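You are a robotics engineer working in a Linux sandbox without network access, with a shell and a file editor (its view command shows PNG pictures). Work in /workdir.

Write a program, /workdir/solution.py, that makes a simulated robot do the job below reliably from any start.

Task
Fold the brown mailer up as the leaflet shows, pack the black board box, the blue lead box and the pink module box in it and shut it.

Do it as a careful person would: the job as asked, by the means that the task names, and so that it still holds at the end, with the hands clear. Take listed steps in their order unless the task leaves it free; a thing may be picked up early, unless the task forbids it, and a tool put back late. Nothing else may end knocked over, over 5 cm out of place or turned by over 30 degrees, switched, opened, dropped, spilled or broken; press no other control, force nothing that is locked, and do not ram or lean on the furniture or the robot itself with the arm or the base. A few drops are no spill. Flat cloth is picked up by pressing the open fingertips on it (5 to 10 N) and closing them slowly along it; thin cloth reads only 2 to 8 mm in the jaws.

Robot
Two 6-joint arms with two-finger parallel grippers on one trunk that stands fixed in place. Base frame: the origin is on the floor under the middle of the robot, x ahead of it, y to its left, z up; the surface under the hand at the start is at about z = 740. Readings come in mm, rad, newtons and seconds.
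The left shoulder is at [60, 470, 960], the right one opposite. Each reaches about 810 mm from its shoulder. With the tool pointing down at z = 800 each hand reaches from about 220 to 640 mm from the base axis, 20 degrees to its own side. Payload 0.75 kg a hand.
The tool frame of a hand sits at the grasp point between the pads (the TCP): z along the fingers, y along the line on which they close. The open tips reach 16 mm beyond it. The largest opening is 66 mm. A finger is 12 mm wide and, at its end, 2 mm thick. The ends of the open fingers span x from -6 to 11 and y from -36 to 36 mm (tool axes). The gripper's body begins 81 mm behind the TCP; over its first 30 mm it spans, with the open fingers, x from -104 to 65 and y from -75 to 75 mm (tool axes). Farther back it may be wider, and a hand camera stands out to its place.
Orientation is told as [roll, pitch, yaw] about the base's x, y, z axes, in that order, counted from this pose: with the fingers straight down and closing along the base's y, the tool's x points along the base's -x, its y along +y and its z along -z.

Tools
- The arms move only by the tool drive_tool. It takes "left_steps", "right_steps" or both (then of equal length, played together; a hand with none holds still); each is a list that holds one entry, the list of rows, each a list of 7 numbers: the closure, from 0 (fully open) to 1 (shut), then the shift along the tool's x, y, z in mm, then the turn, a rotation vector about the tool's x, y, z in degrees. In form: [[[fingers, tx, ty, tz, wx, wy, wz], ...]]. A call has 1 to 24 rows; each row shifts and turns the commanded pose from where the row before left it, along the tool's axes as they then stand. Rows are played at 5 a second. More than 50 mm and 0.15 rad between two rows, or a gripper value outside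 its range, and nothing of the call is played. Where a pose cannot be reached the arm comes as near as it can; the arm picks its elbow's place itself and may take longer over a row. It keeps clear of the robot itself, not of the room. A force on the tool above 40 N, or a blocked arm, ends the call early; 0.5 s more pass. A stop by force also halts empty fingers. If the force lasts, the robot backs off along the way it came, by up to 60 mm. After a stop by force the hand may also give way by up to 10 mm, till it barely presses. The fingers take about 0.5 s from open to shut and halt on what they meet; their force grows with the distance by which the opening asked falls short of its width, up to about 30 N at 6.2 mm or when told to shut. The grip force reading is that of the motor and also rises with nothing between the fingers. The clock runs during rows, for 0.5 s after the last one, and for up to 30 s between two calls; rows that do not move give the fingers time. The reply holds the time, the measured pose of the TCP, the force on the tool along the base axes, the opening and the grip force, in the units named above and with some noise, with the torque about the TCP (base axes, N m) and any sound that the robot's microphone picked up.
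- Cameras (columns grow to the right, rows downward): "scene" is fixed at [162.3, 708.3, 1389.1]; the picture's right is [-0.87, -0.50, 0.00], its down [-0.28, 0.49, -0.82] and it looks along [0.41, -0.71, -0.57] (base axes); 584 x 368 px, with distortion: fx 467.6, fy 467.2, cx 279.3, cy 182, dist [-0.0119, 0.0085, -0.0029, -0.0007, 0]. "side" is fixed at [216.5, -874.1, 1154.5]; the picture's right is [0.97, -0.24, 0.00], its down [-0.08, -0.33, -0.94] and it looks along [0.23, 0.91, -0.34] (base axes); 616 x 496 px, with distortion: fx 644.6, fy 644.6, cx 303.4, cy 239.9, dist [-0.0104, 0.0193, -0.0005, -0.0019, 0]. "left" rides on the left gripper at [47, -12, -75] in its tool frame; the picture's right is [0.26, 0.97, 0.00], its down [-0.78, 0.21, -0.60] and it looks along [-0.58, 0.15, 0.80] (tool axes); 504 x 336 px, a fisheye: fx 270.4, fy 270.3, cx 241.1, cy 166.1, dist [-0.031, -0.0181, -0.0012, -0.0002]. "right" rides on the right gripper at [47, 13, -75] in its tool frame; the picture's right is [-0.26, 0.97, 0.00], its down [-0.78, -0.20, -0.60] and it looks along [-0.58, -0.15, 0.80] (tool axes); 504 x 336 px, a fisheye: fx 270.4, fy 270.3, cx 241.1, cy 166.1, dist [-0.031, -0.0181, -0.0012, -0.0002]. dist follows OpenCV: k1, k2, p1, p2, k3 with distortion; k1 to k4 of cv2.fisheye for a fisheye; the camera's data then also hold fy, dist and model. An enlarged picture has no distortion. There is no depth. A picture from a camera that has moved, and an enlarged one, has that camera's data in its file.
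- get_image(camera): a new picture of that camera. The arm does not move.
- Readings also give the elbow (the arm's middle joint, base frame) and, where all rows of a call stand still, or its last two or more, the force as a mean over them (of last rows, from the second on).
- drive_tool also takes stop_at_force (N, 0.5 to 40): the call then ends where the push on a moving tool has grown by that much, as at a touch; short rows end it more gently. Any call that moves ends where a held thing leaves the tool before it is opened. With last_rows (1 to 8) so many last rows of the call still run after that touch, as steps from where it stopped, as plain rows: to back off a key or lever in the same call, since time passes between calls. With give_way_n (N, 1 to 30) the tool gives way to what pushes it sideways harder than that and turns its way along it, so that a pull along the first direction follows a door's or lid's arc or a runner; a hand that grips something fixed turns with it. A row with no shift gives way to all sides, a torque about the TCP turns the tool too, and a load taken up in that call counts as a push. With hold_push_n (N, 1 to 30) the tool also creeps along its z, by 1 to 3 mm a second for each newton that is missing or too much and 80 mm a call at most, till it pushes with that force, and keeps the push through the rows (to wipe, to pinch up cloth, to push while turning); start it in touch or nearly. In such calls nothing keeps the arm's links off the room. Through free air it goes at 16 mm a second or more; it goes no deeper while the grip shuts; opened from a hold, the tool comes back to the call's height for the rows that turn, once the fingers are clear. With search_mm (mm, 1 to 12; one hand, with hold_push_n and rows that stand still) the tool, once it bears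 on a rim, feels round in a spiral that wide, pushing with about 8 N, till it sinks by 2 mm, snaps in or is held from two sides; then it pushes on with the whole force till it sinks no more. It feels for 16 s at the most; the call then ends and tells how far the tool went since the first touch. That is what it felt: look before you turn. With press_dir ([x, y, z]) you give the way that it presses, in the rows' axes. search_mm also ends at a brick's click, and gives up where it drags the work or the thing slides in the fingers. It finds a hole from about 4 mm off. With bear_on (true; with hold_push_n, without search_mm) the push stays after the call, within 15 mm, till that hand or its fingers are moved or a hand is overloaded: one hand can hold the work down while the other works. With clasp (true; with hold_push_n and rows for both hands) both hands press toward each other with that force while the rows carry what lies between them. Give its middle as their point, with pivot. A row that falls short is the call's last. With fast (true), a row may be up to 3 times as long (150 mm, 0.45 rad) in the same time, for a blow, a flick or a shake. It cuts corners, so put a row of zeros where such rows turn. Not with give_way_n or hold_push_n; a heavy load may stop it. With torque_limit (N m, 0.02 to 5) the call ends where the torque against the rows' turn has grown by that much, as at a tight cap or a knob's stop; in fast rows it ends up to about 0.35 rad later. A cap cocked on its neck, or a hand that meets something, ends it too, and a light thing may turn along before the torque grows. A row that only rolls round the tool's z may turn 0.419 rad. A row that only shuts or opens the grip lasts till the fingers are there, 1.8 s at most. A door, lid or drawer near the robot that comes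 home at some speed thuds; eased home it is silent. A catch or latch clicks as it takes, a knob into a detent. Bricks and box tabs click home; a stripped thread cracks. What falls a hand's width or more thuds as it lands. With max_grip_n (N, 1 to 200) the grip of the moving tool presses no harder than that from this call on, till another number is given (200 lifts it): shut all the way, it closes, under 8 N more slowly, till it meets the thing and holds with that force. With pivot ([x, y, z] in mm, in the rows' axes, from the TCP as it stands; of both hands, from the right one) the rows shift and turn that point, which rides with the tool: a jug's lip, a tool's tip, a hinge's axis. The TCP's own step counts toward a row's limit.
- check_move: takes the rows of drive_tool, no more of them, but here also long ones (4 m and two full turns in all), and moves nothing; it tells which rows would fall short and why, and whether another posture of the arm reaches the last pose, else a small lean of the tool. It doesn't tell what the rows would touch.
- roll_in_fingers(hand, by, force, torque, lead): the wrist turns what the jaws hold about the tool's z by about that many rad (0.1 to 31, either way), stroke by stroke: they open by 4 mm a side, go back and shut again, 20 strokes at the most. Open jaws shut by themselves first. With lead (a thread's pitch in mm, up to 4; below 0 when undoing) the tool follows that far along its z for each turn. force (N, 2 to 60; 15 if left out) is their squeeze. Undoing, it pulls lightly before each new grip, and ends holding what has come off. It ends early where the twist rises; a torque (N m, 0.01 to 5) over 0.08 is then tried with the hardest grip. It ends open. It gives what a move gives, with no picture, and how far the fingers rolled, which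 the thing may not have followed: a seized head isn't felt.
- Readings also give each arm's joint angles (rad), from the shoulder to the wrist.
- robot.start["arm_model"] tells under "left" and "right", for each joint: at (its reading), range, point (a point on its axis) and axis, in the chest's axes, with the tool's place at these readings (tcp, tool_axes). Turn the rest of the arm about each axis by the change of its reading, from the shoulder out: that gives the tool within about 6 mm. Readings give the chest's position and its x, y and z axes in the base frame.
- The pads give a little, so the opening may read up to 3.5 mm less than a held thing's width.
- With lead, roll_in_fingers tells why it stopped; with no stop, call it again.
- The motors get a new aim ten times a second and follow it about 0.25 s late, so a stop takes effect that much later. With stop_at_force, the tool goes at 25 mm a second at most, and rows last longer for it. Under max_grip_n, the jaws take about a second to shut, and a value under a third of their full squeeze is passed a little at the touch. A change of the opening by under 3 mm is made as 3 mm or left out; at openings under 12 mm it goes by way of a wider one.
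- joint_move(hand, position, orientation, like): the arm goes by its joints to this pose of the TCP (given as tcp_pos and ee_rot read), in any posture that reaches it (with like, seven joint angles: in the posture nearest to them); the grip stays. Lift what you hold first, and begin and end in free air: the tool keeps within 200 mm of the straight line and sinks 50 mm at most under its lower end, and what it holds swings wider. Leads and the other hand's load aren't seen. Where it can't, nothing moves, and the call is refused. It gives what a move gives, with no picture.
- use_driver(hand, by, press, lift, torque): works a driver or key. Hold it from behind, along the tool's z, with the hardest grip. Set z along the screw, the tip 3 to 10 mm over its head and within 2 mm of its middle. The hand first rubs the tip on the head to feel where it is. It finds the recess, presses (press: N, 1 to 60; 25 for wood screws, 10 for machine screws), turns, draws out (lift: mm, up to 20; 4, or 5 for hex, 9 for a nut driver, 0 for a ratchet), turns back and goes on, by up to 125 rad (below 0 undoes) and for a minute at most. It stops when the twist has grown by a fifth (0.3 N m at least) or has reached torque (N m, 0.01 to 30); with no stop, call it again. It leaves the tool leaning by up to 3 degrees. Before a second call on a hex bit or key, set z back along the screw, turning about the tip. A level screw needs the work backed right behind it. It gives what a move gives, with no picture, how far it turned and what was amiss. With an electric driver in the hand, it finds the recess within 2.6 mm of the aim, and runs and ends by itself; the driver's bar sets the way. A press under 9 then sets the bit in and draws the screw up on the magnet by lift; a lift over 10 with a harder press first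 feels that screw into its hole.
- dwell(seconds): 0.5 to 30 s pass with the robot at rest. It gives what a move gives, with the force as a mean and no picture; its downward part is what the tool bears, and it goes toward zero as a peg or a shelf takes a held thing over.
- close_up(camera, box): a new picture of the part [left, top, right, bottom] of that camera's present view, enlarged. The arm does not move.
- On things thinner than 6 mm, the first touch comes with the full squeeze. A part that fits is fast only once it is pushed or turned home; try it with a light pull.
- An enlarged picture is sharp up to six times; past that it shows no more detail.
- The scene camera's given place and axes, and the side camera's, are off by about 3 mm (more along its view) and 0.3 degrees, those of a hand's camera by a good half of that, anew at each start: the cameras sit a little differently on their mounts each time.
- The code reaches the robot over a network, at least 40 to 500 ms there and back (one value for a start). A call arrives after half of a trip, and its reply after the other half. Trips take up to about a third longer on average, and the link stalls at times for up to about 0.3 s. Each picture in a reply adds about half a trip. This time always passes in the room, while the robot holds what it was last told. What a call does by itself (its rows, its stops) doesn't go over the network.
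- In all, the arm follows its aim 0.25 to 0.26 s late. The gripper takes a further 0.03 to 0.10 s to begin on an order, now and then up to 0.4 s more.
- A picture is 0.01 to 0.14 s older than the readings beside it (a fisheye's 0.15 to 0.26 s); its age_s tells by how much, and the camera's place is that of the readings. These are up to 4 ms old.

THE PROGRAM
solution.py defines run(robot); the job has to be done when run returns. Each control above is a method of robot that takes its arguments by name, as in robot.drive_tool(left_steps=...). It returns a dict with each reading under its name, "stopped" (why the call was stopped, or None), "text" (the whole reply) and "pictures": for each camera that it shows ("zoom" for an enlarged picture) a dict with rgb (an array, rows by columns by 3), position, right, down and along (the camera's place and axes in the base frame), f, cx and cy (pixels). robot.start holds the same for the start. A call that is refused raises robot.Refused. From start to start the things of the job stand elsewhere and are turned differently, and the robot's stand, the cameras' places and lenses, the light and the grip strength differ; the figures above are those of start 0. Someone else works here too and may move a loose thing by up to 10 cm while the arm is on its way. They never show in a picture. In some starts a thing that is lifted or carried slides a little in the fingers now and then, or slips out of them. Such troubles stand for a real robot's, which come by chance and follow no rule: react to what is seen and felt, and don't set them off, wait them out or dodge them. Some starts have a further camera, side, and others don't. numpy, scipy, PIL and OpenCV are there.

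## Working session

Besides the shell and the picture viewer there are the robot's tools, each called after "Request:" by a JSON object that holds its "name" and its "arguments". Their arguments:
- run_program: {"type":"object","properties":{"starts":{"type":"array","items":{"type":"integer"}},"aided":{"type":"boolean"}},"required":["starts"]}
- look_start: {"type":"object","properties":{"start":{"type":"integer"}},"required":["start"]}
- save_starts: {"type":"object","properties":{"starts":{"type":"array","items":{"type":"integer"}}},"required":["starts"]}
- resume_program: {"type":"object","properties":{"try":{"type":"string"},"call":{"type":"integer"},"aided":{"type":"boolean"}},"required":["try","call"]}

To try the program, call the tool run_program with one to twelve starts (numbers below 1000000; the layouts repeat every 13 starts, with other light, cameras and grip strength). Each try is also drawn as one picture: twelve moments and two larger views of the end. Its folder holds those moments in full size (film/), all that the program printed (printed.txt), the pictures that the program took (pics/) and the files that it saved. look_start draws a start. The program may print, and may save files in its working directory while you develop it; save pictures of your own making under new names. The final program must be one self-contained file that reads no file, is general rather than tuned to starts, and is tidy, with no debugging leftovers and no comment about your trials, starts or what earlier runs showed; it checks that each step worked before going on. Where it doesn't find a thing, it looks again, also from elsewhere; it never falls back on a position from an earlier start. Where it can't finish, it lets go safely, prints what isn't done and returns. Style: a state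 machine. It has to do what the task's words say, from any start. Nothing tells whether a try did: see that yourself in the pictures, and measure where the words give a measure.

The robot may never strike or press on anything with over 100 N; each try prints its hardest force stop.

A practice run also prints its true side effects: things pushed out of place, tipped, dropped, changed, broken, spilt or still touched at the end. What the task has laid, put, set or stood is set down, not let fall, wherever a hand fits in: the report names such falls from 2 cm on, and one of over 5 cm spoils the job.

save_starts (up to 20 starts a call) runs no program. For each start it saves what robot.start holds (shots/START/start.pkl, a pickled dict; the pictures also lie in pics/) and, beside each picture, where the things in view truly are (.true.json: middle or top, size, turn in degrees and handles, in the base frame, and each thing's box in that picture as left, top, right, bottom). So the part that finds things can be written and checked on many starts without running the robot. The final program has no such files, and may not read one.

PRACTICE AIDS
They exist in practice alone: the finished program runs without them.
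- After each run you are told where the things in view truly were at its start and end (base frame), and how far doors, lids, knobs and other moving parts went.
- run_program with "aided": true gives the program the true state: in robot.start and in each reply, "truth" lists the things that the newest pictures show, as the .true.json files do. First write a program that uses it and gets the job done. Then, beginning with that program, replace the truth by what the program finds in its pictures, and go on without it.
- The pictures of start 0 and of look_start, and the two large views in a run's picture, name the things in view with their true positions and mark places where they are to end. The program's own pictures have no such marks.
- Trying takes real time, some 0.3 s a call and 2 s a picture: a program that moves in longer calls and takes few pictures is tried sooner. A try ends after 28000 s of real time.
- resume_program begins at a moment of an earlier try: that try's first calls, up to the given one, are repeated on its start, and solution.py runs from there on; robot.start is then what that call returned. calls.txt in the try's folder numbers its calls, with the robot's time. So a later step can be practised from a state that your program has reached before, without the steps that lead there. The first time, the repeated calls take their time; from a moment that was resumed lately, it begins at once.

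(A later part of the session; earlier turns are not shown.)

```bash
cd /workdir && cat parts/70_states.py && cat parts/30_motion.py
```

```text
# ---------------------------------------------------------------- the state machine

class Job(Folding, Packing, Closing):
    """Each state does one step and looks at what came of it. The next state is the first
    step that, by what was seen, is not yet done; after trouble it is "recover"."""

    TRIES = {"survey": 3, "search": 12, "centre": 10, "side_wall": 5, "pack": 7, "recover": 30}

    AT_BOX_PLACE = ("ears", "side_wall", "pack", "wing", "lid")

    def __init__(self, robot):
        super().__init__(robot)
        self.tries, self.watched = {}, []
        self.clicked, self.packed = dict.fromkeys(HANDS, 0), set()

    def work(self, state=("survey",)):
        """Go from state to state; gives the state at which it gave up, or None."""
        while state:
            mark(self,state)
            self.tries[state] = self.tried(*state) + 1
            if self.tries[state] > self.TRIES.get(state[0], 4):
                return state
            try:
                getattr(self, "do_" + state[0])(*state[1:])
                state = self.next_state()
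            except (Trouble, ValueError, self.body.robot.Refused) as trouble:
                print("trouble:", trouble)
                oops(self,trouble)
                state = ("recover",)

    def tried(self, *state):
        return self.tries.get(state, 0)

    def next_state(self):
        if self.mailer is None:
            return ("survey",)
        if self.lost():
            return ("search",)
        state = self.next_fold() or self.next_box() or self.next_lid_step()
        if state and state[0] in self.AT_BOX_PLACE and self.has_strayed(self.tried(*state)):
            return ("clear", self.held.name) if self.held else ("centre", BOX_PLACE)
        return state

    def next_fold(self):
        open_sides = [hand for hand in ("right", "left") if not self.is_locked(hand)]
        if self.packed or not open_sides:
            return None
        if self.in_the_way():
            return "clear", (self.held or self.in_the_way()[0]).name
        if max(self.angle(hand, "outer", "rim", "inner") for hand in HANDS) < 10:
            state = self.next_wall()
            if state:
                return state
        for hand in open_sides:
            if self.open_ears(hand) and self.angle(hand, "outer") < 20:
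                return "ears", hand
        return "side_wall", open_sides[0]

    def next_wall(self):
        angles = self.mailer.angles
        if angles["back"] < 84 - 2 * self.tried("back_wall") and angles["front"] < 60:
            if not self.is_at(BACK_WALL_PLACE):
                return "centre", BACK_WALL_PLACE
            return ("handle",) if angles["back"] < 15 and angles["right wing"] < 25 else ("back_wall",)
        if not self.is_at(BOX_PLACE):
            return "centre", BOX_PLACE
        ears = max(self.angle(hand, "front ear") for hand in HANDS)
        if ears < 30 and angles["front"] < 93 - 2 * self.tried("front_wall"):
            return ("front_wall",)

    def next_box(self):
        for name in PACKING:
            if name not in self.packed and not self.is_in_place(name):
                return "pack", name
            self.packed.add(name)

    def next_lid_step(self):
        """A wing that stands short of square would land on the side wall."""
        if self.mailer.angles["lid"] < 45:
            for hand in ("right", "left"):
                if self.angle(hand, "wing") < 87 + self.tried("lid") - self.tried("wing", hand):
                    return "wing", hand
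        if self.mailer.angles["lid"] < 86:
            return ("lid",)

    def has_strayed(self, tries):
        """Whether the mailer is far from its place, and has sides by which to draw it back.
        Less is allowed for a step that has been tried before."""
        return not self.is_at(BOX_PLACE, max(0, 14 - 7 * tries)) and all(
            self.is_locked(hand) or self.angle(hand, "outer") < 10 for hand in HANDS)

    def is_at(self, place, slack=0):
        slack += self.tried("centre", place)
        miss = np.abs([self.mailer.x - place[0], self.mailer.y - place[1], wrap(self.mailer.heading)])
        return (miss < [9 + slack, 12 + slack, 3.5 + slack / 2]).all()

    def is_in_place(self, name):
        item, slack = self.items[name], 4 * self.tried("pack", name) ** 2
        miss = self.mailer.to_local(item.centre)[1] - PACKING[name]
        twist = wrap(item.heading - self.mailer.heading, 180)
        return not self.held and self.is_inside(item) and max(abs(miss), abs(twist)) < 8 + slack

    def open_ears(self, hand):
        return [wall for wall in ("front", "back")
                if self.angle(hand, wall + " ear") < 80 - 3 * self.tried("ears", hand)]

    def is_locked(self, hand):
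        """An outer wall that is not locked springs open."""
        return self.angle(hand, "outer") > 84 and self.clicked[hand] + self.tried("side_wall", hand) > 2

    def watch(self, *creases, hands=HANDS):
        """Name the creases that the step will change."""
        self.watched = [name for name in CREASES
                        if any(name == sided(hand, crease) for hand in hands for crease in creases)]

    def do_recover(self):
        if self.held:
            with suppress(Trouble):
                self.check_grip()
        self.withdraw_both()
        if self.mailer:
            self.inspect(self.watched, [OTHER[self.held.hand]] if self.held else HANDS)

    def do_survey(self):
        self.survey()

    def do_search(self):
        self.find_items()

    def do_clear(self, name):
        self.watch()
        self.pick(name)
        self.park()
        if not self.in_the_way():
            self.inspect()

    def do_centre(self, place):
        self.watch()
        self.slide(*place, 0)
        self.inspect()

    def do_handle(self):
        self.watch("wing", hands=["right"])
        self.raise_wing()
        self.inspect(self.watched)

    def do_back_wall(self):
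        self.watch("front", "back", "lid", "back ear", "wing")
        if self.mailer.angles["front"] < 12 and self.mailer.angles["back"] < 15:
            self.hold("left", -74, 60, (-20, 15, 2))
            self.take_wing()
            self.start_front_crease()
            self.inspect(["front"], ["left"], target=(-60, 0, 10))
            if self.mailer.angles["front"] < 12:
                raise Trouble("the front wall has stayed flat")
        else:
            self.take_wing()
        self.fold_back_wall()
        self.inspect(self.watched)

    def do_front_wall(self):
        self.watch("front", "back", "front ear")
        self.fold_front_wall()
        self.inspect(self.watched)

    def do_ears(self, hand):
        self.watch("front", "back", "front ear", "back ear", hands=[hand])
        self.reach_in(OTHER[hand], -2, 15, (0, 21, 9, 190), down=LIGHT_HOLD + 2)
        self.move({hand: [self.at(hand, -60, 190, 110, (0, 30, 0, -30), grip=1.0)]})
        for wall in self.open_ears(hand):
            self.fold_ear(hand, wall)
        self.move({hand: [self.at(hand, -60, 210, 130, (0, 20))]})
        self.reach_out(OTHER[hand])
        self.inspect(self.watched)

    def do_side_wall(self, hand):
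        self.watch("outer", "rim", "inner", hands=[hand])
        self.reach_in(OTHER[hand], -2, 45 if hand == "right" else 41, (0, 19, 9, 190))
        if self.angle(hand, "outer", "rim", "inner") < 12:
            self.start_flap(hand)
            self.inspect(self.watched, [hand], **FLAP_VIEWS)
            if self.angle(hand, "outer", "rim", "inner") < 10:
                raise Trouble("the side flap has stayed flat")
        if self.angle(hand, "outer") < 30:
            self.raise_side_wall(hand)
            self.inspect(self.watched, [hand], **FLAP_VIEWS)
            if self.angle(hand, "outer") < 30:
                raise Trouble("the side wall has not come up")
        clicks = self.body.clicks
        self.roll_side_wall(hand)
        self.lock_side_wall(hand)
        self.seat_side_wall(hand)
        self.clicked[hand] += self.body.clicks - clicks
        self.reach_out(OTHER[hand])
        self.inspect([hand + " outer", "front", "back"] if self.clicked[hand] >= 2 else self.watched)

    def do_pack(self, name):
        self.watch()
        if len(self.packed) == 2 and not self.held and not self.is_inside(self.items[name]):
            self.spread(self.items[name].hand)
        self.pick(name)
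        self.put(PACKING[name] + (0, 0, -4, 4)[(self.tried("pack", name) - 1) % 4])
        self.inspect()

    def do_wing(self, hand):
        self.watch("lid", "wing", hands=[hand])
        self.hold_contents(OTHER[hand])
        self.fold_wing(hand, WING_BEND + 4 * (self.tried("wing", hand) - 1))
        self.leave_contents(OTHER[hand])
        self.inspect(self.watched, **LID_VIEWS)

    def do_lid(self):
        self.watch("lid", "tuck")
        self.hold_rim("left")
        if self.mailer.angles["tuck"] < 45:
            self.crease_tuck()
            self.inspect(self.watched, ["right"], **LID_VIEWS)
            if self.mailer.angles["tuck"] < 45:
                raise Trouble("the tuck flap has stayed straight")
        self.watch("lid", "tuck", "wing")
        self.tuck_in()
        self.inspect(["lid", "tuck"])

    def give_up(self, state):
        """Put back a box that is held, clear the hands and tell what is left to do."""
        if self.held:
            with suppress(Trouble, self.body.robot.Refused):
                item = self.held
                self.carry(80, *(self.at_item(item, item.grip_height + z) for z in (80, 14)))
                self.set_down(self.at_item(item, item.grip_height), 16)
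        self.withdraw_both()
        left_out = [name for name in PACKING if name not in self.packed]
        print(f"Not done: the step {' '.join(map(str, state))} failed. The mailer is not shut",
              f"and these boxes are not packed: {', '.join(left_out)}." if left_out else "yet.")


def run(robot):
    job = Job(robot)
    failed = job.work()
    if failed:
        job.give_up(failed)
    else:
        print("The mailer is folded, packed and shut.")


# ---------------------------------------------------------------- arms

TIP = 16.0      # from the TCP to the fingertips
WRIST = 216.0   # from the fingertips back to the wrist
REACH = 604.0   # from the shoulder to the wrist, at the most
JAW = 33.0      # from the TCP to one open finger


class Trouble(Exception):
    """A step did not go as meant."""


class Goal:
    """A waypoint of the fingertips, in the base frame. What is left out stays as it is.

    finger picks a point beside the middle, force is what the tips are to push with,
    pace is the mm per row and rows the least number of rows."""

    def __init__(self, point=None, axes=None, shift=(0, 0, 0), grip=None, force=None,
                 finger=0.0, pace=30.0, rows=1):
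        self.point, self.axes, self.shift, self.finger = point, axes, shift, finger
        self.grip, self.force, self.pace, self.rows = grip, force, pace, rows


class Arm:
    """One soft arm: its joints as read, as aimed at, and the pose that is commanded."""

    STIFFNESS = np.array([43.0, 265.0, 227.0, 10.0, 37.0, 10.4])    # N m per rad
    DEAD_BAND = np.radians([0.1, 0.08, 0.1, 0.25, 0.2, 0.5])

    def __init__(self, start, hand):
        self.kin = Kinematics(start, hand)
        self.q = self.kin.home
        self.offsets, self.sense, self.grip = np.zeros(6), np.zeros(6), 0.0
        self.let_be()

    def let_be(self):
        """Take the place where the arm stands as its aim and command."""
        self.aim, self.command = self.q, self.kin.forward(self.q)
        self.force, self.trim = np.zeros(3), np.zeros(6)

    def pose(self, q=None):
        """The true fingertip point and tool axes."""
        tcp, axes = self.kin.forward((self.q if q is None else q) + self.offsets)
        return tcp + TIP * axes[:, 2], axes

    def lag(self):
        return self.pose()[0] - self.pose(self.aim)[0]

    def solve(self, tip, axes, q):
        q, miss = self.kin.inverse(tip - TIP * axes[:, 2], axes, q + self.offsets)
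        return q - self.offsets, miss

    def spare_reach(self, tip, axes):
        """By how many mm the wrist stays inside its reach at this pose."""
        wrist = tip - WRIST * axes[:, 2]
        return REACH - np.linalg.norm(wrist - self.kin.chain(self.q)[2][1])

    def ease(self, tip, axes):
        """How well a pose suits the arm; below zero it is too near a joint's stop, the end of
        the reach or the straight wrist."""
        seeds = ([*self.kin.home[:5], spin] for spin in (0, -2, 2))
        q, miss = min((self.solve(tip, axes, np.array(q)) for q in seeds), key=lambda found: found[1])
        to_stop = np.abs(self.kin.limits - q[:, None]).min()
        return min(self.spare_reach(tip, axes), 150 * (q[4] - 0.3), 200 * (to_stop - 0.08)) - miss

    def plan(self, goals):
        """Joint angles, grip and force, row by row."""
        steps = [(self.aim, self.grip, self.force)]
        for goal in goals:
            steps += self.leg(goal, *steps[-1])
        return steps[1:]

    def leg(self, goal, q, grip, force):
        """The rows to one goal; the wrist spins the long way round if its stop is in the way."""
        tip, axes = self.pose(q)
        start = tip + goal.finger * axes[:, 1]
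        way = (start if goal.point is None else goal.point) + goal.shift - start
        change = np.eye(3) if goal.axes is None else axes.T @ goal.axes
        tilt = unit(np.cross(UP, change[:, 2])) * np.arccos(np.clip(change[2, 2], -1, 1))
        spin = to_rotvec(from_rotvec(-tilt) @ change)[2]
        gain = np.zeros(3) if goal.force is None else goal.force - force
        grip = grip if goal.grip is None else goal.grip
        paths = []
        for spin in (spin, spin - np.copysign(2 * np.pi, spin)):
            count = int(np.ceil(max(goal.rows, np.linalg.norm(way) / goal.pace,
                                    np.linalg.norm([*tilt, spin]) / 0.105)))
            steps, joints, worst = [], q, 0.0
            for part in np.arange(1, count + 1) / count:
                now = axes @ from_rotvec(tilt * part) @ from_rotvec(spin * part * UP)
                joints, miss = self.solve(start + way * part - goal.finger * now[:, 1], now, joints)
                steps.append((joints, grip, force + gain * part))
                worst = max(worst, miss)
            if worst < 6:
                return steps
            if miss < 6:
                paths.append((worst, steps))
        if not paths:
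            raise Trouble(f"the place {np.round(start + way)} is out of reach")
        return min(paths, key=lambda path: path[0])[1]

    def lead(self, q, force):
        """How far the joints must be commanded ahead to beat friction and to push."""
        tcp, axes, points, joints = self.kin.chain(q + self.offsets)
        torque = np.cross(joints, tcp + TIP * axes[:, 2] - points) @ force / 1000
        shoulder = np.interp(np.hypot(*(tcp - points[1])[:2]), [330, 600], [0.5, 1.3])
        friction = np.where(self.sense > 0, [0.3, 0.45, 0.35, 0.2, 0.15, 0.2],
                            [0.3, shoulder, 0.4, 0.2, 0.15, 0.2])
        return torque / self.STIFFNESS + np.radians(friction) * self.sense + self.trim

    def row(self, q, grip, force):
        self.sense = np.clip(self.sense + (q - self.aim) / np.radians(0.1), -1, 1)
        self.aim, self.grip, self.force = q, grip, force
        (tcp, axes), (new_tcp, new_axes) = self.command, self.kin.forward(q + self.lead(q, force))
        shift, swing = axes.T @ (new_tcp - tcp), to_rotvec(axes.T @ new_axes)
        scale = 1 / max(1, np.linalg.norm(shift) / 49.5, np.linalg.norm(swing) / 0.149)
        self.command = (tcp + axes @ shift * scale, axes @ from_rotvec(swing * scale))
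        return [float(grip), *(shift * scale).tolist(), *np.degrees(swing * scale).tolist()]

    def correct(self):
        """Lead on the joints that stick short of their aim."""
        miss = self.aim - self.q
        off = np.abs(miss) > self.DEAD_BAND
        onward = np.sign(miss) == np.sign(self.sense)
        self.trim = np.where(off, (self.trim + 0.8 * miss) * onward, self.trim)
        self.sense = np.where(off, np.sign(miss), self.sense)
        return [(self.aim, self.grip, self.force)]


class Body:
    """Both arms, moved along waypoints."""

    def __init__(self, robot):
        self.robot, self.reply, self.clicks = robot, robot.start, 0
        self.arms = {hand: Arm(robot.start, hand) for hand in HANDS}

    def move(self, ways, settle=False, **options):
        """ways gives a list of goals for each hand that is to move; they run together."""
        plans = {hand: self.arms[hand].plan(goals) for hand, goals in ways.items()}
        for hand in ways:
            self.arms[hand].trim = np.zeros(6)
        self.play(plans, **options)
        for _ in range(3 if settle else 0):
            lagging = [hand for hand in ways if np.linalg.norm(self.arms[hand].lag()) > 1.2]
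            if lagging:
                self.play({hand: self.arms[hand].correct() for hand in lagging})

    def play(self, plans, carrying=False, **options):
        """Send the rows. Card that slips from between the fingers ends a call; unless
        something is being carried, the rest of the rows follow."""
        first, length = 0, max(map(len, plans.values()))
        while first < length:
            indices = range(first, min(first + 24, length))
            steps = {hand + "_steps": [[self.arms[hand].row(*plan[min(i, len(plan) - 1)])
                                        for i in indices]] for hand, plan in plans.items()}
            self.reply = self.robot.drive_tool(**steps, **options)
            for hand, arm in self.arms.items():
                arm.q = np.array(self.reply[hand + "_joint angles"])[Kinematics.JOINTS]
            self.clicks += self.reply["text"].count("click")
            stopped = self.reply["stopped"]
            if not stopped and "out of reach" not in self.reply["text"]:
                first += 24
                continue
            for hand in HANDS if stopped else plans:
                arm = self.arms[hand]
                plans.setdefault(hand, [(arm.aim, arm.grip, arm.force)])
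                arm.let_be()
            slip = re.search(r"row (\d+).*left the tool", stopped or "")
            if carrying or not slip:
                raise Trouble(f"the arm was stopped: {stopped or 'out of reach'}")
            first = min(first + max(1, int(slip[1])), length - 1)

    def gap(self, hand):
        return self.reply[hand + "_finger_gap"]

    def load(self, hand):
        """How hard a hand presses down."""
        return self.reply[hand + "_ft_force"][2]


# ---------------------------------------------------------------- cameras

class Eyes:
    """Takes pictures and knows how far each camera sits from its given place."""

    def __init__(self, robot, body):
        self.robot, self.body, self.arms = robot, body, body.arms
        self.fixed = {name: dict(view, rgb=None, shape=view["rgb"].shape[1::-1])
                      for name, view in robot.start["pictures"].items() if name in ("scene", "side")}
        self.nudges = {name: np.zeros(6) for name in [*HANDS, *self.fixed]}
        self.white = {}

    def shoot(self, name, middle=None):
        """A picture. That of a fixed camera is enlarged round the middle, if one is given."""
        if name in self.fixed and middle is not None:
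            whole = self.fixed[name]
            reach = 290 * whole["f"] / np.linalg.norm(middle - whole["position"]) * np.array([1, 0.75])
            box = np.clip(project(whole, middle) + [-reach, reach], 0, whole["shape"]).astype(int)
            if (box[1] - box[0]).min() > 40:
                reply = self.robot.close_up(camera=name, box=box.ravel().tolist())
                return dict(reply["pictures"]["zoom"], name=name)
        view = dict(self.robot.get_image(camera=name)["pictures"][name], name=name)
        if name in HANDS:
            arm = self.arms[name]
            view.update(q=arm.q, hidden=hidden_pixels(view, *arm.kin.forward(arm.q), self.body.gap(name)))
        return view

    def learn_colours(self, views):
        for name in {view["name"] for view in views}:
            found = [table_colour(view) for view in views if view["name"] == name]
            found = [colour for colour in found if colour is not None]
            self.white[name] = np.median(found, 0) if found else np.full(3, 180.0)
        for view in views:
            view["colours"] = balanced(view, self.white[view["name"]])

    def placed(self, view):
        """A picture with its camera's true place."""
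        cam = nudged_camera(view, self.nudges[view["name"]])
        if view["name"] not in HANDS:
            return cam
        arm = self.arms[view["name"]]
        tcp, axes = arm.kin.forward(view["q"])
        true_tcp, true_axes = arm.kin.forward(view["q"] + arm.offsets)
        rot = true_axes @ axes.T
        return moved_camera(cam, rot, true_tcp - rot @ tcp)

    def look(self, *names, middle=None):
        views = [self.shoot(name, middle) for name in names]
        return [self.placed(dict(view, colours=balanced(view, self.white[view["name"]])))
                for view in views]

    def calibrate(self, views, mailer):
        """Fit the blank's place, the joints' offsets and the cameras' mounts to the pictures."""
        def model(x):
            blocks = x[3:].reshape(-1, 6)
            for hand, block in zip(HANDS, blocks):
                self.arms[hand].offsets = np.radians(block)
            self.nudges = dict(zip(self.nudges, blocks[2:]))
            return [self.placed(view) for view in views], mailer.changed(PLACE, x)

        spreads = ([15, 15, 4] + [1.5, 0.5, 0.6, 3, 0.7, 3] * 2 + ([1.7] * 3 + [0.18] * 3) * 2
                   + [3, 3, 6, 0.3, 0.3, 0.3] * len(self.fixed))
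        x, _, agree = fit_contours(model, spreads, [40, 40, 30, 20, 12, 6, 4, 3])
        return model(x)[1], agree
```

```bash
cd /workdir && cat parts/60_pack.py && cat dev/mk.py dev/harness.py dev/lg.sh dev/build.py; ls -d tries/* runs/* 2>/dev/null | tail -8
```

```text
class Packing(Workplace):
    """The steps that move the three boxes."""

    def grasp_of(self, item):
        """The best way to take a box across its width: (ease, pitch, heading)."""
        if self.is_inside(item):
            twist = wrap(item.heading - self.mailer.heading, 180)
            return 0, 16, self.mailer.heading + np.clip(twist, -15, 15)
        arm, options = self.arms[item.hand], []
        for twist in (0, -14, 14, 180):
            for pitch in (16, 22):
                heading = self.bearing(item.hand, item.centre)
                heading += wrap(item.heading - heading, 180) + twist
                axes = turn(UP, heading) @ attitude(item.hand, 0, 0, pitch, 180)
                motor = item.centre + axes @ [-104, 0, -97]
                ease = min(motor[0] - 180, 20, *(arm.ease(item.centre + z * UP, axes) for z in (0, 100)))
                options.append((ease - (pitch - 16) / 2 - min(abs(twist), 16) / 3, pitch, heading))
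        return max(options)

    def at_item(self, item, height, **more):
        """The goal of the grasp, with the fingertips this high over what the box lies on."""
        _, pitch, heading = item.grasp
        point = item.centre + turn(UP, heading) @ [-GRIP_OFFSET, 0, 0]
        return Goal(np.array([*point[:2], item.floor + height]),
                    turn(UP, heading) @ attitude(item.hand, 0, 0, pitch, 180), **more)

    def bearing(self, hand, point):
        """The direction in which a point lies from a hand's shoulder."""
        x, y, _ = point - self.arms[hand].kin.points[0]
        return np.degrees(np.arctan2(y, x))

    def draw_nearer(self, item):
        """Slide a box that lies far off, or hard by the mailer, toward the shoulder."""
        hand = item.hand
        outward = turn(UP, self.bearing(hand, item.centre))
        way = unit([0, 0.6 * SIGN[hand], 0] - outward[:, 0])
        ahead = min(5, item.size[1] / 2 - 0.85 * item.size[2])      # so that it does not tip
        top = item.centre + item.size[2] / 2 * UP + ahead * way
        self.move({hand: [Goal(top + 80 * UP - 60 * outward[:, 0], outward @ attitude(hand, 0, 0, 34),
                               grip=1.0), Goal(top + 14 * UP)]}, settle=True)
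        self.move({hand: [Goal(top + UP, pace=5), Goal(force=-4 * UP, rows=2),
                          Goal(top + UP + 90 * way, outward @ attitude(hand, 0, 0, 24),
                               force=way - 4 * UP, pace=10)]})
        self.let_go(hand)
        item.centre += 90 * way

    def close_in(self, name):
        """Bring the open hand just over a box, looking anew on the way; gives the box."""
        item, height = self.items[name], 110
        for _ in range(7):
            hand = item.hand
            item.grasp = self.grasp_of(item)
            inside = self.is_inside(item)
            if not inside and (item.grasp[0] < 0 or self.is_inside(item, 55)):
                self.draw_nearer(item)
                item.grasp = self.grasp_of(item)
            if inside and height == 110:
                self.move({hand: [self.gate(hand)]})
            self.move({hand: [self.at_item(item, height, grip=0.0), Goal(rows=1)]}, settle=True)
            views = self.eyes.look(hand); note(self,'hover',name,height,titem(self,name,0),views=views)
            seen = find_in_tray(views, self.mailer, name) if inside else find_item(views, name)
            shift = np.linalg.norm(seen.centre - item.centre) if seen else np.inf
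            twist = wrap(seen.heading - item.heading, 180) if seen else 0
            if height < 110 and shift < 8 and abs(twist) < 7:
                seen.hand, seen.grasp = hand, item.grasp
                return seen
            height = seen.size[2] + 14 if shift < 25 and abs(twist) < 25 else 110
            if height == 110:
                self.move({hand: [Goal(shift=(TABLE + 110 - self.arms[hand].pose()[0][2]) * UP)]})
            if inside and height == 110:
                self.move({hand: [self.gate(hand)]})
            self.items[name] = seen
            self.find_items()
            item = self.items[name]
        raise Trouble(f"the {name} box does not stay in sight")

    def sink(self, hand, goal, **options):
        """Go down to a goal, aiming off by the lag so far; gives how far the hand was held up."""
        lag = self.arms[hand].lag()
        goal.shift = goal.shift - lag
        self.move({hand: [goal, Goal(rows=1)]}, **options)
        say(self,hand,'lower')
        return self.arms[hand].lag()[2] - max(lag[2], -4)

    def lower(self, hand, goals, **options):
        """Go down by stages; if the hand is held up and bears on something, come up again."""
        for goal in goals:
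            if self.sink(hand, goal, **options) > 5 and self.body.load(hand) > 4:
                self.move({hand: [Goal(shift=30 * UP, pace=10)]}, **options)
                raise Trouble("something is in the way of the hand")

    def pick(self, name):
        """Take a box, unless it is held already, and lift it just off the table."""
        if self.held:
            return
        item = self.close_in(name)
        hand = item.hand
        self.move({hand: [self.at_item(item, item.size[2] + 6)]}, settle=True)
        self.lower(hand, [self.at_item(item, z, pace=6) for z in (item.size[2] - 8, item.grip_height)])
        self.move({hand: [self.at_item(item, item.grip_height)]}, settle=True)
        self.move({hand: [Goal(grip=1.0, rows=7)]}, max_grip_n=18)
        say(self,hand,'picked')
        self.held = item
        self.check_grip()
        self.move({hand: [Goal(shift=12 * UP, pace=6)]}, carrying=True)
        self.check_grip()

    def check_grip(self):
        item = self.held
        if not -5 < self.body.gap(item.hand) - item.size[1] < 8:
            self.items[item.name] = self.held = None
            raise Trouble(f"the {item.name} box is not in the fingers")

    def carry(self, height, *goals):
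        """Lift the box that is held this far over the table, and take it along the goals."""
        hand = self.held.hand
        rise = TABLE + self.held.grip_height + height - self.arms[hand].pose()[0][2]
        self.move({hand: [Goal(shift=max(rise, 0) * UP), *goals]}, settle=True, carrying=True)
        self.check_grip()

    def set_down(self, goal, room):
        """Lower the box that is held till it stands, and open the fingers by this much."""
        hand = self.held.hand
        for z in (6, 1, -4):
            goal.shift, goal.pace = z * UP, 3
            if self.sink(hand, goal, carrying=True) > 2.5:
                break
        self.check_grip()
        self.held = None
        self.move({hand: [Goal(grip=max(0, 1 - (self.body.gap(hand) + room) / 66), rows=4),
                          Goal(shift=30 * UP, pace=8), Goal(shift=55 * UP)]}, max_grip_n=200)

    def in_the_way(self):
        """The boxes that lie where the hands or the mailer will pass, the outermost first."""
        found = [item for item in self.items.values()
                 if (SIGN[item.hand] * (item.corners()[:, 1] - WORK_AREA[item.hand])).min() < 0]
        return sorted(found, key=lambda item: -abs(item.centre[1]))

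    def parking_for(self, item):
        """The nearest bare place beside the work area, and whether the way to it is free."""
        others = np.array([other.centre for other in self.items.values() if other.name != item.name])
        edge, options = WORK_AREA[item.hand], []
        for x in range(310, 560, 15):
            for beyond in (55, 70):
                place = np.array([x, edge + SIGN[item.hand] * beyond, item.centre[2]])
                under = (np.abs(TABLE_MAP - place)[..., :2] < [55, 45]).all(-1)
                room = np.linalg.norm(others - place, axis=1).min()
                way = np.linalg.norm(np.linspace(item.centre, place, 12)[:, None] - others, axis=2).min()
                cost = (np.linalg.norm(place - item.centre) + 900 * (1 - self.bare[under].mean())
                        + 10 * max(0, 120 - room) + 150 * (way < 95))
                options.append((cost, tuple(place), way >= 95))
        return min(options)[1:]

    def park(self):
        """Set the box that is held aside."""
        item = self.held
        (x, y, _), free = self.parking_for(item)
        hand, pitch = item.hand, item.grasp[1]
        places = []
        for askew in range(-150, 181, 30):
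            place = Item(item.name, x, y, self.bearing(hand, np.array([x, y, 0])) + askew, item.size)
            place.grasp = (0, pitch, place.heading)
            goal = self.at_item(place, 20)
            places.append((min(20, self.arms[hand].ease(goal.point, goal.axes))
                           - abs(wrap(place.heading - item.grasp[2])) / 20
                           - 15 * abs(sind(place.heading)), askew, place))
        place = max(places)[2]
        height = np.clip(self.arms[hand].pose()[0][2] - TABLE - item.grip_height, 16 if free else 46, 90)
        self.carry(height, self.at_item(place, item.grip_height + height, pace=20),
                   self.at_item(place, item.grip_height + 14))
        self.set_down(self.at_item(place, item.grip_height), 16)
        self.items[item.name] = place

    def put(self, v):
        """Set the box that is held on the mailer's floor."""
        item = self.held
        hand, (_, pitch, heading) = item.hand, item.grasp
        pose = (SIGN[hand] * wrap(heading - item.heading, 180), 0, pitch, 180)

        def at(z, **more):
            return self.at(hand, MIDDLE_U - GRIP_OFFSET, SIGN[hand] * v, z + item.grip_height, pose, **more)

        self.carry(80, self.at(hand, -30, 190, 80 + item.grip_height, pose),
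                   at(80), at(70, pace=8))
        self.glance()
        self.lower(hand, [at(z, pace=8) for z in (58, 45, 32, 16)], carrying=True)
        self.set_down(at(CARD), 8)
        x, y, _ = self.mailer.to_base([MIDDLE_U, v, 0])
        self.items[item.name] = (find_in_tray(self.eyes.look(hand), self.mailer, item.name)
                                 or Item(item.name, x, y, self.mailer.heading, item.size, TABLE + CARD))
        self.move({hand: [self.aside(hand)]})

    def spread(self, hand):
        """Open the fingers between the two outer boxes, to make room for the third."""
        def at(z, **more):
            return self.at(hand, MIDDLE_U + 3, SIGN[hand] * PACKING["pink"], z, (0, 0, 15, 180), **more)

        self.move({hand: [self.gate(hand, grip=1.0), at(110)]})
        self.glance()
        self.move({hand: [at(55)]}, settle=True)
        self.lower(hand, [at(z, pace=8) for z in (43, 32, 11)])
        self.move({hand: [*(Goal(grip=grip) for grip in np.linspace(0.9, 0.36, 11)), Goal(rows=2),
                          Goal(grip=0.7, rows=2), at(110, pace=20), self.gate(hand)]})


class Closing(Workplace):
    """The steps that shut the lid."""

    def hold_contents(self, hand):
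        """Pin the mailer through the box in its middle."""
        self.pin(hand, [self.gate(hand, grip=1.0), self.at(hand, -30, 20, 110, (0, 20, 22, 195))],
                 [self.at(hand, -8, 5, 52)], self.at(hand, -8, 5, 38, pace=6), LIGHT_HOLD)

    def leave_contents(self, hand):
        self.move({hand: [Goal(force=np.zeros(3), rows=2), Goal(shift=10 * UP, pace=5),
                          self.at(hand, -35, 20, 95), self.at(hand, -70, 210, 130, (0, 15, 10, 190)),
                          self.at(hand, -60, 220, 140, (0, 20))]})

    def fold_wing(self, hand, bend):
        """Sweep a wing round with the shut fingertips, coming from the side. The lid gives way
        at first, and the fingers follow it."""
        start, lid = self.angle(hand, "wing"), self.angle(hand, "lid")

        def face(a, reach=39, off=0, push=0.0, **more):
            point = (LID_U + 47, WING_V + reach, np.interp(a, [0, 70, 110], [-7, -3, -3]) - off)
            angles = {"wing": a, "lid": lid + push * np.interp(a, [60, 100], [6, 0])}
            goal = self.on(hand, "wing", point, angles, None, (0, 0, push), grip=1.0, **more)
            yaw = np.interp(a, [0, 70, 150], [-26, -8, 12])
            goal.axes = self.mailer.axes @ attitude(hand, yaw, 76, 0, -72)
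            return goal

        self.move({hand: [face(start, 100, 16), face(start, 39, 16)]}, settle=True)
        say(self,hand,f'wing from {start:.0f}'); see(self,'wing0',size=400,at=(0,0,100),cam='scene')
        self.move({hand: [face(a, push=np.interp(a - start, [0, 18], [0.3, 1.3]))
                          for a in np.linspace(start, bend, 28)]})
        self.wait(SETTING_TIME); say(self,hand,'swept'); see(self,'wing',size=400,at=(0,0,100),cam='scene')
        self.mailer.angles[hand + " wing"] = 90
        self.move({hand: [*(face(a) for a in range(140, 79, -10)), face(80, off=70)]})

    def from_front(self, pitch, lean=18):
        """The right hand's axes, closing across the lid's creases and swung toward the robot."""
        return self.mailer.axes @ turn([0, -1, 0], pitch) @ attitude("right", 0, lean, 0, -90)

    def crease_tuck(self):
        """Take the tuck flap by its edge and bend it forward while the lid stays upright."""
        def held(lid, tuck, reach=32, slack=0, **more):
            return self.on("right", "tuck", (TUCK_U + reach, 40, CARD / 2), {"lid": lid, "tuck": tuck},
                           axes=self.from_front(lid + tuck + slack), **more)

        lid, tuck = self.mailer.angles["lid"], self.mailer.angles["tuck"]
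        self.move({"right": [self.at("right", -10, 200, 260, (0, 30, 0, -90), grip=0.4),
                             held(lid, tuck, 68, slack=8)]}, settle=True)
        self.move({"right": [held(lid, tuck, pace=10)]}, settle=True)
        self.move({"right": [Goal(grip=1.0, rows=4)]})
        say(self,'right','grasp')
        if self.body.gap("right") < 0.8:
            raise Trouble("the tuck flap is not in the fingers")
        self.move({"right": [held(1, tuck, pace=5),
                             *(held(1, a, slack=min(a - tuck, 3)) for a in np.arange(tuck + 3, 94, 3))]})
        self.wait(SETTING_TIME)
        say(self,'right','tuck'); see(self,'bent',size=400,at=(0,0,100),cam='scene')
        self.mailer.angles.update({"lid": 3, "tuck": 57})
        self.move({"right": [*(held(1, a) for a in range(90, 54, -6)), Goal(grip=0.6, rows=3),
                             held(1, 54, 75, pace=15)]})

    def tuck_in(self):
        """Get the ridge between lid and tuck flap into the jaws and lead the flap into the box;
        then the rear finger alone presses the lid home."""
        def by_flap(lid, tuck, reach, pitch, back, down, off=0):
            goal = self.on("right", "tuck", (TUCK_U + reach, 10, -off), {"lid": lid, "tuck": tuck},
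                           axes=self.from_front(pitch, np.interp(lid, [0, 40], [24, 10])),
                           finger=-20.5, grip=1 - 41 / 66)
            goal.force = self.mailer.axes @ [back / 2, 0, -down / 1.35]
            return goal

        def by_lid(lid, gap, pitch, back, down):
            goal = self.on("right", "lid", (TUCK_U - 38, 10, 0), {"lid": lid},
                           axes=self.from_front(pitch, 10), finger=gap / 2, grip=1 - gap / 66)
            goal.force = self.mailer.axes @ [back / 2, 0, -down / 1.35]
            return goal

        def follow(place, *stations):
            for first, last in zip(stations, stations[1:]):
                goals = [place(*station) for station in np.linspace(first, last, 8)[1:]]
                self.move({"right": goals, "left": [Goal(force=-LIGHT_HOLD * UP - goal.force * [1, 1, 0])
                                                    for goal in goals]})
                say(self,'right',finger=-20.5); see(self,str(last),size=350,at=(0,0,70),cam='scene',save=last[0]>44)
                if self.arms["right"].lag()[2] > 7:
                    raise Trouble("the lid is held up")

        lid = np.clip(self.mailer.angles["lid"], 0, 10)
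        start = (lid, 55, 38, 0, 0, 0)
        self.move({"right": [by_flap(lid, 55, 38, 8, 0, 0, off=45), by_flap(*start, off=10)]}, settle=True)
        follow(by_flap, start, (10, 75, 38, 0, -1.5, 3.5), (22, 95, 38, 0, 0, 5.5),
               (35, 116, 37, 3, 0.5, 6), (52, 120, 38, 22, 1.5, 5.5), (70, 118, 38, 38, 3, 4.5))
        follow(by_lid, (70, 41, 38, 3, 4.5), (73, 56, 0, -1, 4), (92, 60, -6, 0, 10))
        self.wait(SETTING_TIME)
        self.mailer.angles.update({"lid": 90, "tuck": 89})
        self.let_go(*HANDS)
#!/usr/bin/env python3
# mk.py [run mark] < experiment
import sys,glob,base64,zlib,pickle
src=''.join(open(f).read() for f in sorted(glob.glob('/workdir/parts/*.py')))+open('/workdir/dev/harness.py').read()
res=''
if len(sys.argv)>2:
    f=glob.glob(f'/workdir/runs/{sys.argv[1]}*/mark_{sys.argv[2]}.pk')[0]; raw=open(f,'rb').read()
    res=base64.b64encode(zlib.compress(raw)).decode(); print(f.split('/')[-2],'call',pickle.loads(raw)[0])
exp=sys.stdin.read(); open('/workdir/tmp/exp.py','w').write(exp)
out=src+f'RESUME={res!r}\n'+exp; compile(out,'s','exec'); open('/workdir/solution.py','w').write(out)


# ======== development harness
import pickle, base64, zlib, copy, os, time, traceback
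DRY=False
np.set_printoptions(precision=1, suppress=True, linewidth=170)
def log(*a):
    if not DRY:
        with open('log.txt','a') as f: print(*a,file=f)
class Tap:
    def __init__(s, robot, n=0): s._r=robot; s.n=n; s.start=robot.start; s.Refused=robot.Refused; s.truth={}; s.fresh={}; s.film=0; s.t=0
    def __getattr__(s, k):
        def f(**kw):
            r=getattr(s._r,k)(**kw); s.n+=1; s.t=r.get('time',s.t)
            if k=='dwell': s.fresh={}
            if r.get('truth'): s.truth={t['name']:t for t in r['truth']}; s.fresh.update(s.truth)
            if k=='drive_tool':
                extra=[l for l in r['text'].split('\n') if l and not l.startswith(('left_','right_','chest','time','left joints','right joints','stops so far'))]
                if extra: log('   !',s.n,[e[:150] for e in extra])
            return r
        return f
def short(n): return ''.join(w[0] for w in n.split()).upper() if ' ' in n else n
TN={'brown mailer '+k:v for k,v in {'front wall':'front','back wall':'back','lid':'lid','tuck flap':'tuck'}.items()}
for _s in HANDS:
    for k,v in {'front ear':'front ear','back ear':'back ear','outer wall':'outer','wall top':'rim','inner wall':'inner','lid wing':'wing','wing':'wing'}.items(): TN[f'brown mailer {_s} {k}']=f'{_s} {v}'
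CEN={'back':(85.3,0),'lid':(169.5,0),'tuck':(249,0),'front':(-85.3,0)}
for _s,_g in SIGN.items(): CEN.update({f'{_s} {k}':(u,_g*v) for k,(u,v) in {'back ear':(84.5,124.5),'front ear':(-84.5,124.5),'wing':(168,115),'outer':(0,132.3),'rim':(0,164.7),'inner':(0,196.3)}.items()})
def infer(A,T,m):
    C={TN.get(n,n):np.array(t['centre']) for n,t in T.items() if 'now' in t}
    def chain(n): return [] if n=='floor' else [n]+chain(PANELS[n][0])
    miss=sorted({k for n in C if n in CEN for k in chain(n)}-set(A))
    if not miss: return
    def res(x):
        f=Mailer(*m['centre'][:2],m['yaw']+90,{**dict.fromkeys(CREASES,0),**{k:v for k,v in A.items() if k in CEN},**dict(zip(miss,x))},m['centre'][2]-1.5).frames()
        return np.concatenate([f[n][0]@[*CEN[n],1.5]+f[n][1]-c for n,c in C.items() if n in CEN]+[x*.003])
    A.update(zip(miss,least_squares(res,np.full(len(miss),50.)).x))
def true_state(T):
    m=T.get('brown mailer'); A={TN[n]:t['now'] for n,t in T.items() if 'now' in t and n in TN}
    if m: infer(A,T,m)
    return m,A
def told(m,A): return f"{(*m['centre'],wrap(m['yaw']+90),m['tilt']) if m else None} "+' '.join(f"{short(n)}={a:.0f}" for n,a in sorted(A.items()) if abs(a)>2.5)
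def see(j, tag='', at=(0,0,50), size=520, cam='side', save=True):
    tap=j.body.robot
    if DRY or not AIDED or not SEE: return
    if cam not in j.cams: cam='scene'
    c=j.cams[cam]; d=j.mailer.to_base(at)-c['position']; z=d@c['along']
    u=c['cx']+c['f']*(d@c['right'])/z; v=c['cy']+c['f']*(d@c['down'])/z; w=c['f']*size/z/2; H,W=c['shape']; h=w*H/W
    try: p=tap.close_up(camera=cam,box=[int(b) for b in [max(0,u-w),max(0,v-h),min(W,u+w),min(H,v+h)]])['pictures']['zoom']
    except tap.Refused: return
    if save: cv2.imwrite(f's{tap.film:02d}.png',p['rgb'][:,:,::-1]); tap.film+=1
    log('  T',tap.film-1 if save else '',tag,told(*true_state(tap.truth)))
def say(j, hand, tag='', finger=0.):
    a=j.arms[hand]; p,R=a.pose(); M=j.mailer.axes
    log('    ',tag,hand[0],j.mailer.to_local(p+R[:,1]*finger*SIGN[hand]),'lag',a.lag()@M,'F',np.array(j.body.reply[hand+'_ft_force'])@M,'gap',j.body.gap(hand))
def packed(views): return [dict({k:v for k,v in c.items() if k not in('rgb','colours','hidden')},**({'hid':np.packbits(c['hidden'])} if 'hidden' in c else {}),png=cv2.imencode('.png',c['rgb'])[1]) for c in views]
def note(j,tag,*a,views=None,**more):
    log(tag,*a); tap=j.body.robot
    if views and not DRY: pickle.dump(dict(tag=tag,views=packed(views),white=j.eyes.white,truth=dict(tap.fresh),mailer=vars(j.mailer),job=plain(j),**more),open(f'look{tap.n:04d}.pk','wb'))
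def plain(o):
    if isinstance(o,(Body,Eyes,Arm,Kinematics,Mailer,Job,Item)): return ('@',type(o).__name__,{k:plain(v) for k,v in vars(o).items() if k not in('robot','move') and not(k in('arms','body') and isinstance(o,Eyes)) and not(k=='arms' and isinstance(o,Job))})
    if isinstance(o,dict): return {k:plain(v) for k,v in o.items() if k not in('pictures','rgb','colours','truth')}
    return o
def revive(o):
    if isinstance(o,tuple) and len(o)==3 and isinstance(o[0],str) and o[0]=='@':
        c=globals()[o[1]]; x=c.__new__(c); vars(x).update(revive(o[2])); return x
    if isinstance(o,dict): return {k:revive(v) for k,v in o.items()}
    return o
class Stop(Exception): pass
UNTIL=None
def mark(j, state):
    n=j.body.robot.n; tag='_'.join(str(s if isinstance(s,str) else s[0]) for s in state)+str(j.tried(*state)+1)
    if not DRY: pickle.dump((n,dict(job=plain(j),state=state)),open(f'mark_{tag}.pk','wb')); log('MARK',tag,n,f't={j.body.robot.t:.0f}')
    j.trail=getattr(j,'trail',[])+[tag]
    if UNTIL and tag.startswith(UNTIL): raise Stop(tag)
def oops(j,e):
    log('TROUBLE',e,[f.name for f in traceback.extract_tb(e.__traceback__)][1:])
    if DRY: raise e
def before(j,views,creases):
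    tap=j.body.robot
    if DRY: return
    tap.seen=dict(tap.fresh); tap.fresh={}
    pickle.dump(dict(tag='LOOK',views=packed(views),white=j.eyes.white,truth=tap.seen,mailer=copy.deepcopy(vars(j.mailer)),creases=list(creases)),open(f'look{tap.n:04d}.pk','wb'))
def after(j,creases):
    tap=j.body.robot; m=j.mailer
    if DRY: return
    t,A=true_state(tap.seen); e=''
    if t: e=f"err {m.x-t['centre'][0]:.1f} {m.y-t['centre'][1]:.1f} {wrap(m.heading-t['yaw']-90):.1f}"
    log('LOOK',tap.n,f'{m.x:.0f} {m.y:.0f} {m.heading:.1f}',e,*[f"{short(c)}={m.angles[c]:.0f}"+(f"({A[c]:.0f})" if c in A else '') for c in creases],'|',*[f"{short(n)}={a:.0f}" for n,a in sorted(A.items()) if abs(a)>2.5 and n not in creases and abs(a-m.angles[n])>3])
    if t and j.tried('pack','black'):
        tm=Mailer(*t['centre'][:2],t['yaw']+90); log('  items',*[f"{n.split()[0]} {tm.to_local(i['centre'])} {wrap(i['yaw']-tm.heading,180):.0f} t{i['tilt']}" for n,i in tap.seen.items() if n.split()[0] in SIZES and 'box' in n and abs(tm.to_local(i['centre'])[1])<110])
def inbox(j,hand,name):
    if not DRY: vs=j.eyes.look(hand); note(j,'inbox',name,titem(j,name),views=vs); find_item(vs,name)
def run(robot):
    j=begin(robot); t=time.time(); j.trail=[]
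    try:
        failed=j.work(STATE)
        if failed: j.give_up(failed)
        else: print('ALL DONE')
    except Stop: pass
    print(' '.join(t for t in j.trail if not t.endswith('1') and not t.startswith('centre')),'..',j.trail[-1]); log('real',time.time()-t)
STATE=('survey',)
def begin(robot):
    global AIDED,STATE
    AIDED='truth' in robot.start or bool(RESUME)
    if RESUME:
        n,st=pickle.loads(zlib.decompress(base64.b64decode(RESUME))); j=revive(st['job']); STATE=st['state']; tap=Tap(robot,n)
        j.body.robot=j.eyes.robot=tap; j.arms=j.eyes.arms=j.body.arms; j.move=j.body.move; j.eyes.body=j.body; j.packed=set(j.packed); j.pinning=None
        for i in j.items.values():
            if i and not hasattr(i,'floor'): i.floor=TABLE
        return j
    j=Job(Tap(robot)); j.cams={k:dict({a:b for a,b in v.items() if a!='rgb'},shape=v['rgb'].shape[:2]) for k,v in robot.start['pictures'].items()}
    return j
SEE=False; AIDED=True
def titem(j,name,_=0):
    for n,t in j.body.robot.truth.items():
        if n.startswith(name): return 'true',t['centre'],t['yaw'],t['tilt']
#!/bin/bash
# lg.sh run from to
grep -v "^     [0-9]\|^      l \|   find\|^table\|lower\|^     down" /workdir/runs/$1/log.txt | awk -v a="MARK $2" -v b="MARK ${3:-zzz}" 'index($0,a){p=1} index($0,b){p=0} p' | sed 's/; the commanded pose is now the measured one//; s/ (the readings are from.*//' | cut -c1-${W:-150}
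#!/usr/bin/env python3
# the final program: parts without the development calls
import glob,re,ast,sys
DEBUG=re.compile(r'(say|see|log|note|before|after|mark|oops)\(')
out=[]
for f in sorted(glob.glob('/workdir/parts/*.py')):
    for line in open(f).read().split('\n')[:-1]:
        s=line.strip(); ind=line[:len(line)-len(line.lstrip())]
        if DEBUG.match(s) or re.match(r'(for|if) .*: (say|log)\(',s): continue
        line=re.sub(r'; (say|see|log|note)\(.*$','',line)
        out.append(line)
src='\n'.join(out)+'\n'
src=re.sub(r'\n{4,}','\n\n\n',src)
ast.parse(src)
open(sys.argv[1] if len(sys.argv)>1 else '/workdir/solution.py','w').write(src)
runs/095_start113
runs/096_start113
runs/096_start125
runs/097_start113
runs/098_start125
runs/099_start125
runs/100_start125
runs/101_start113
```

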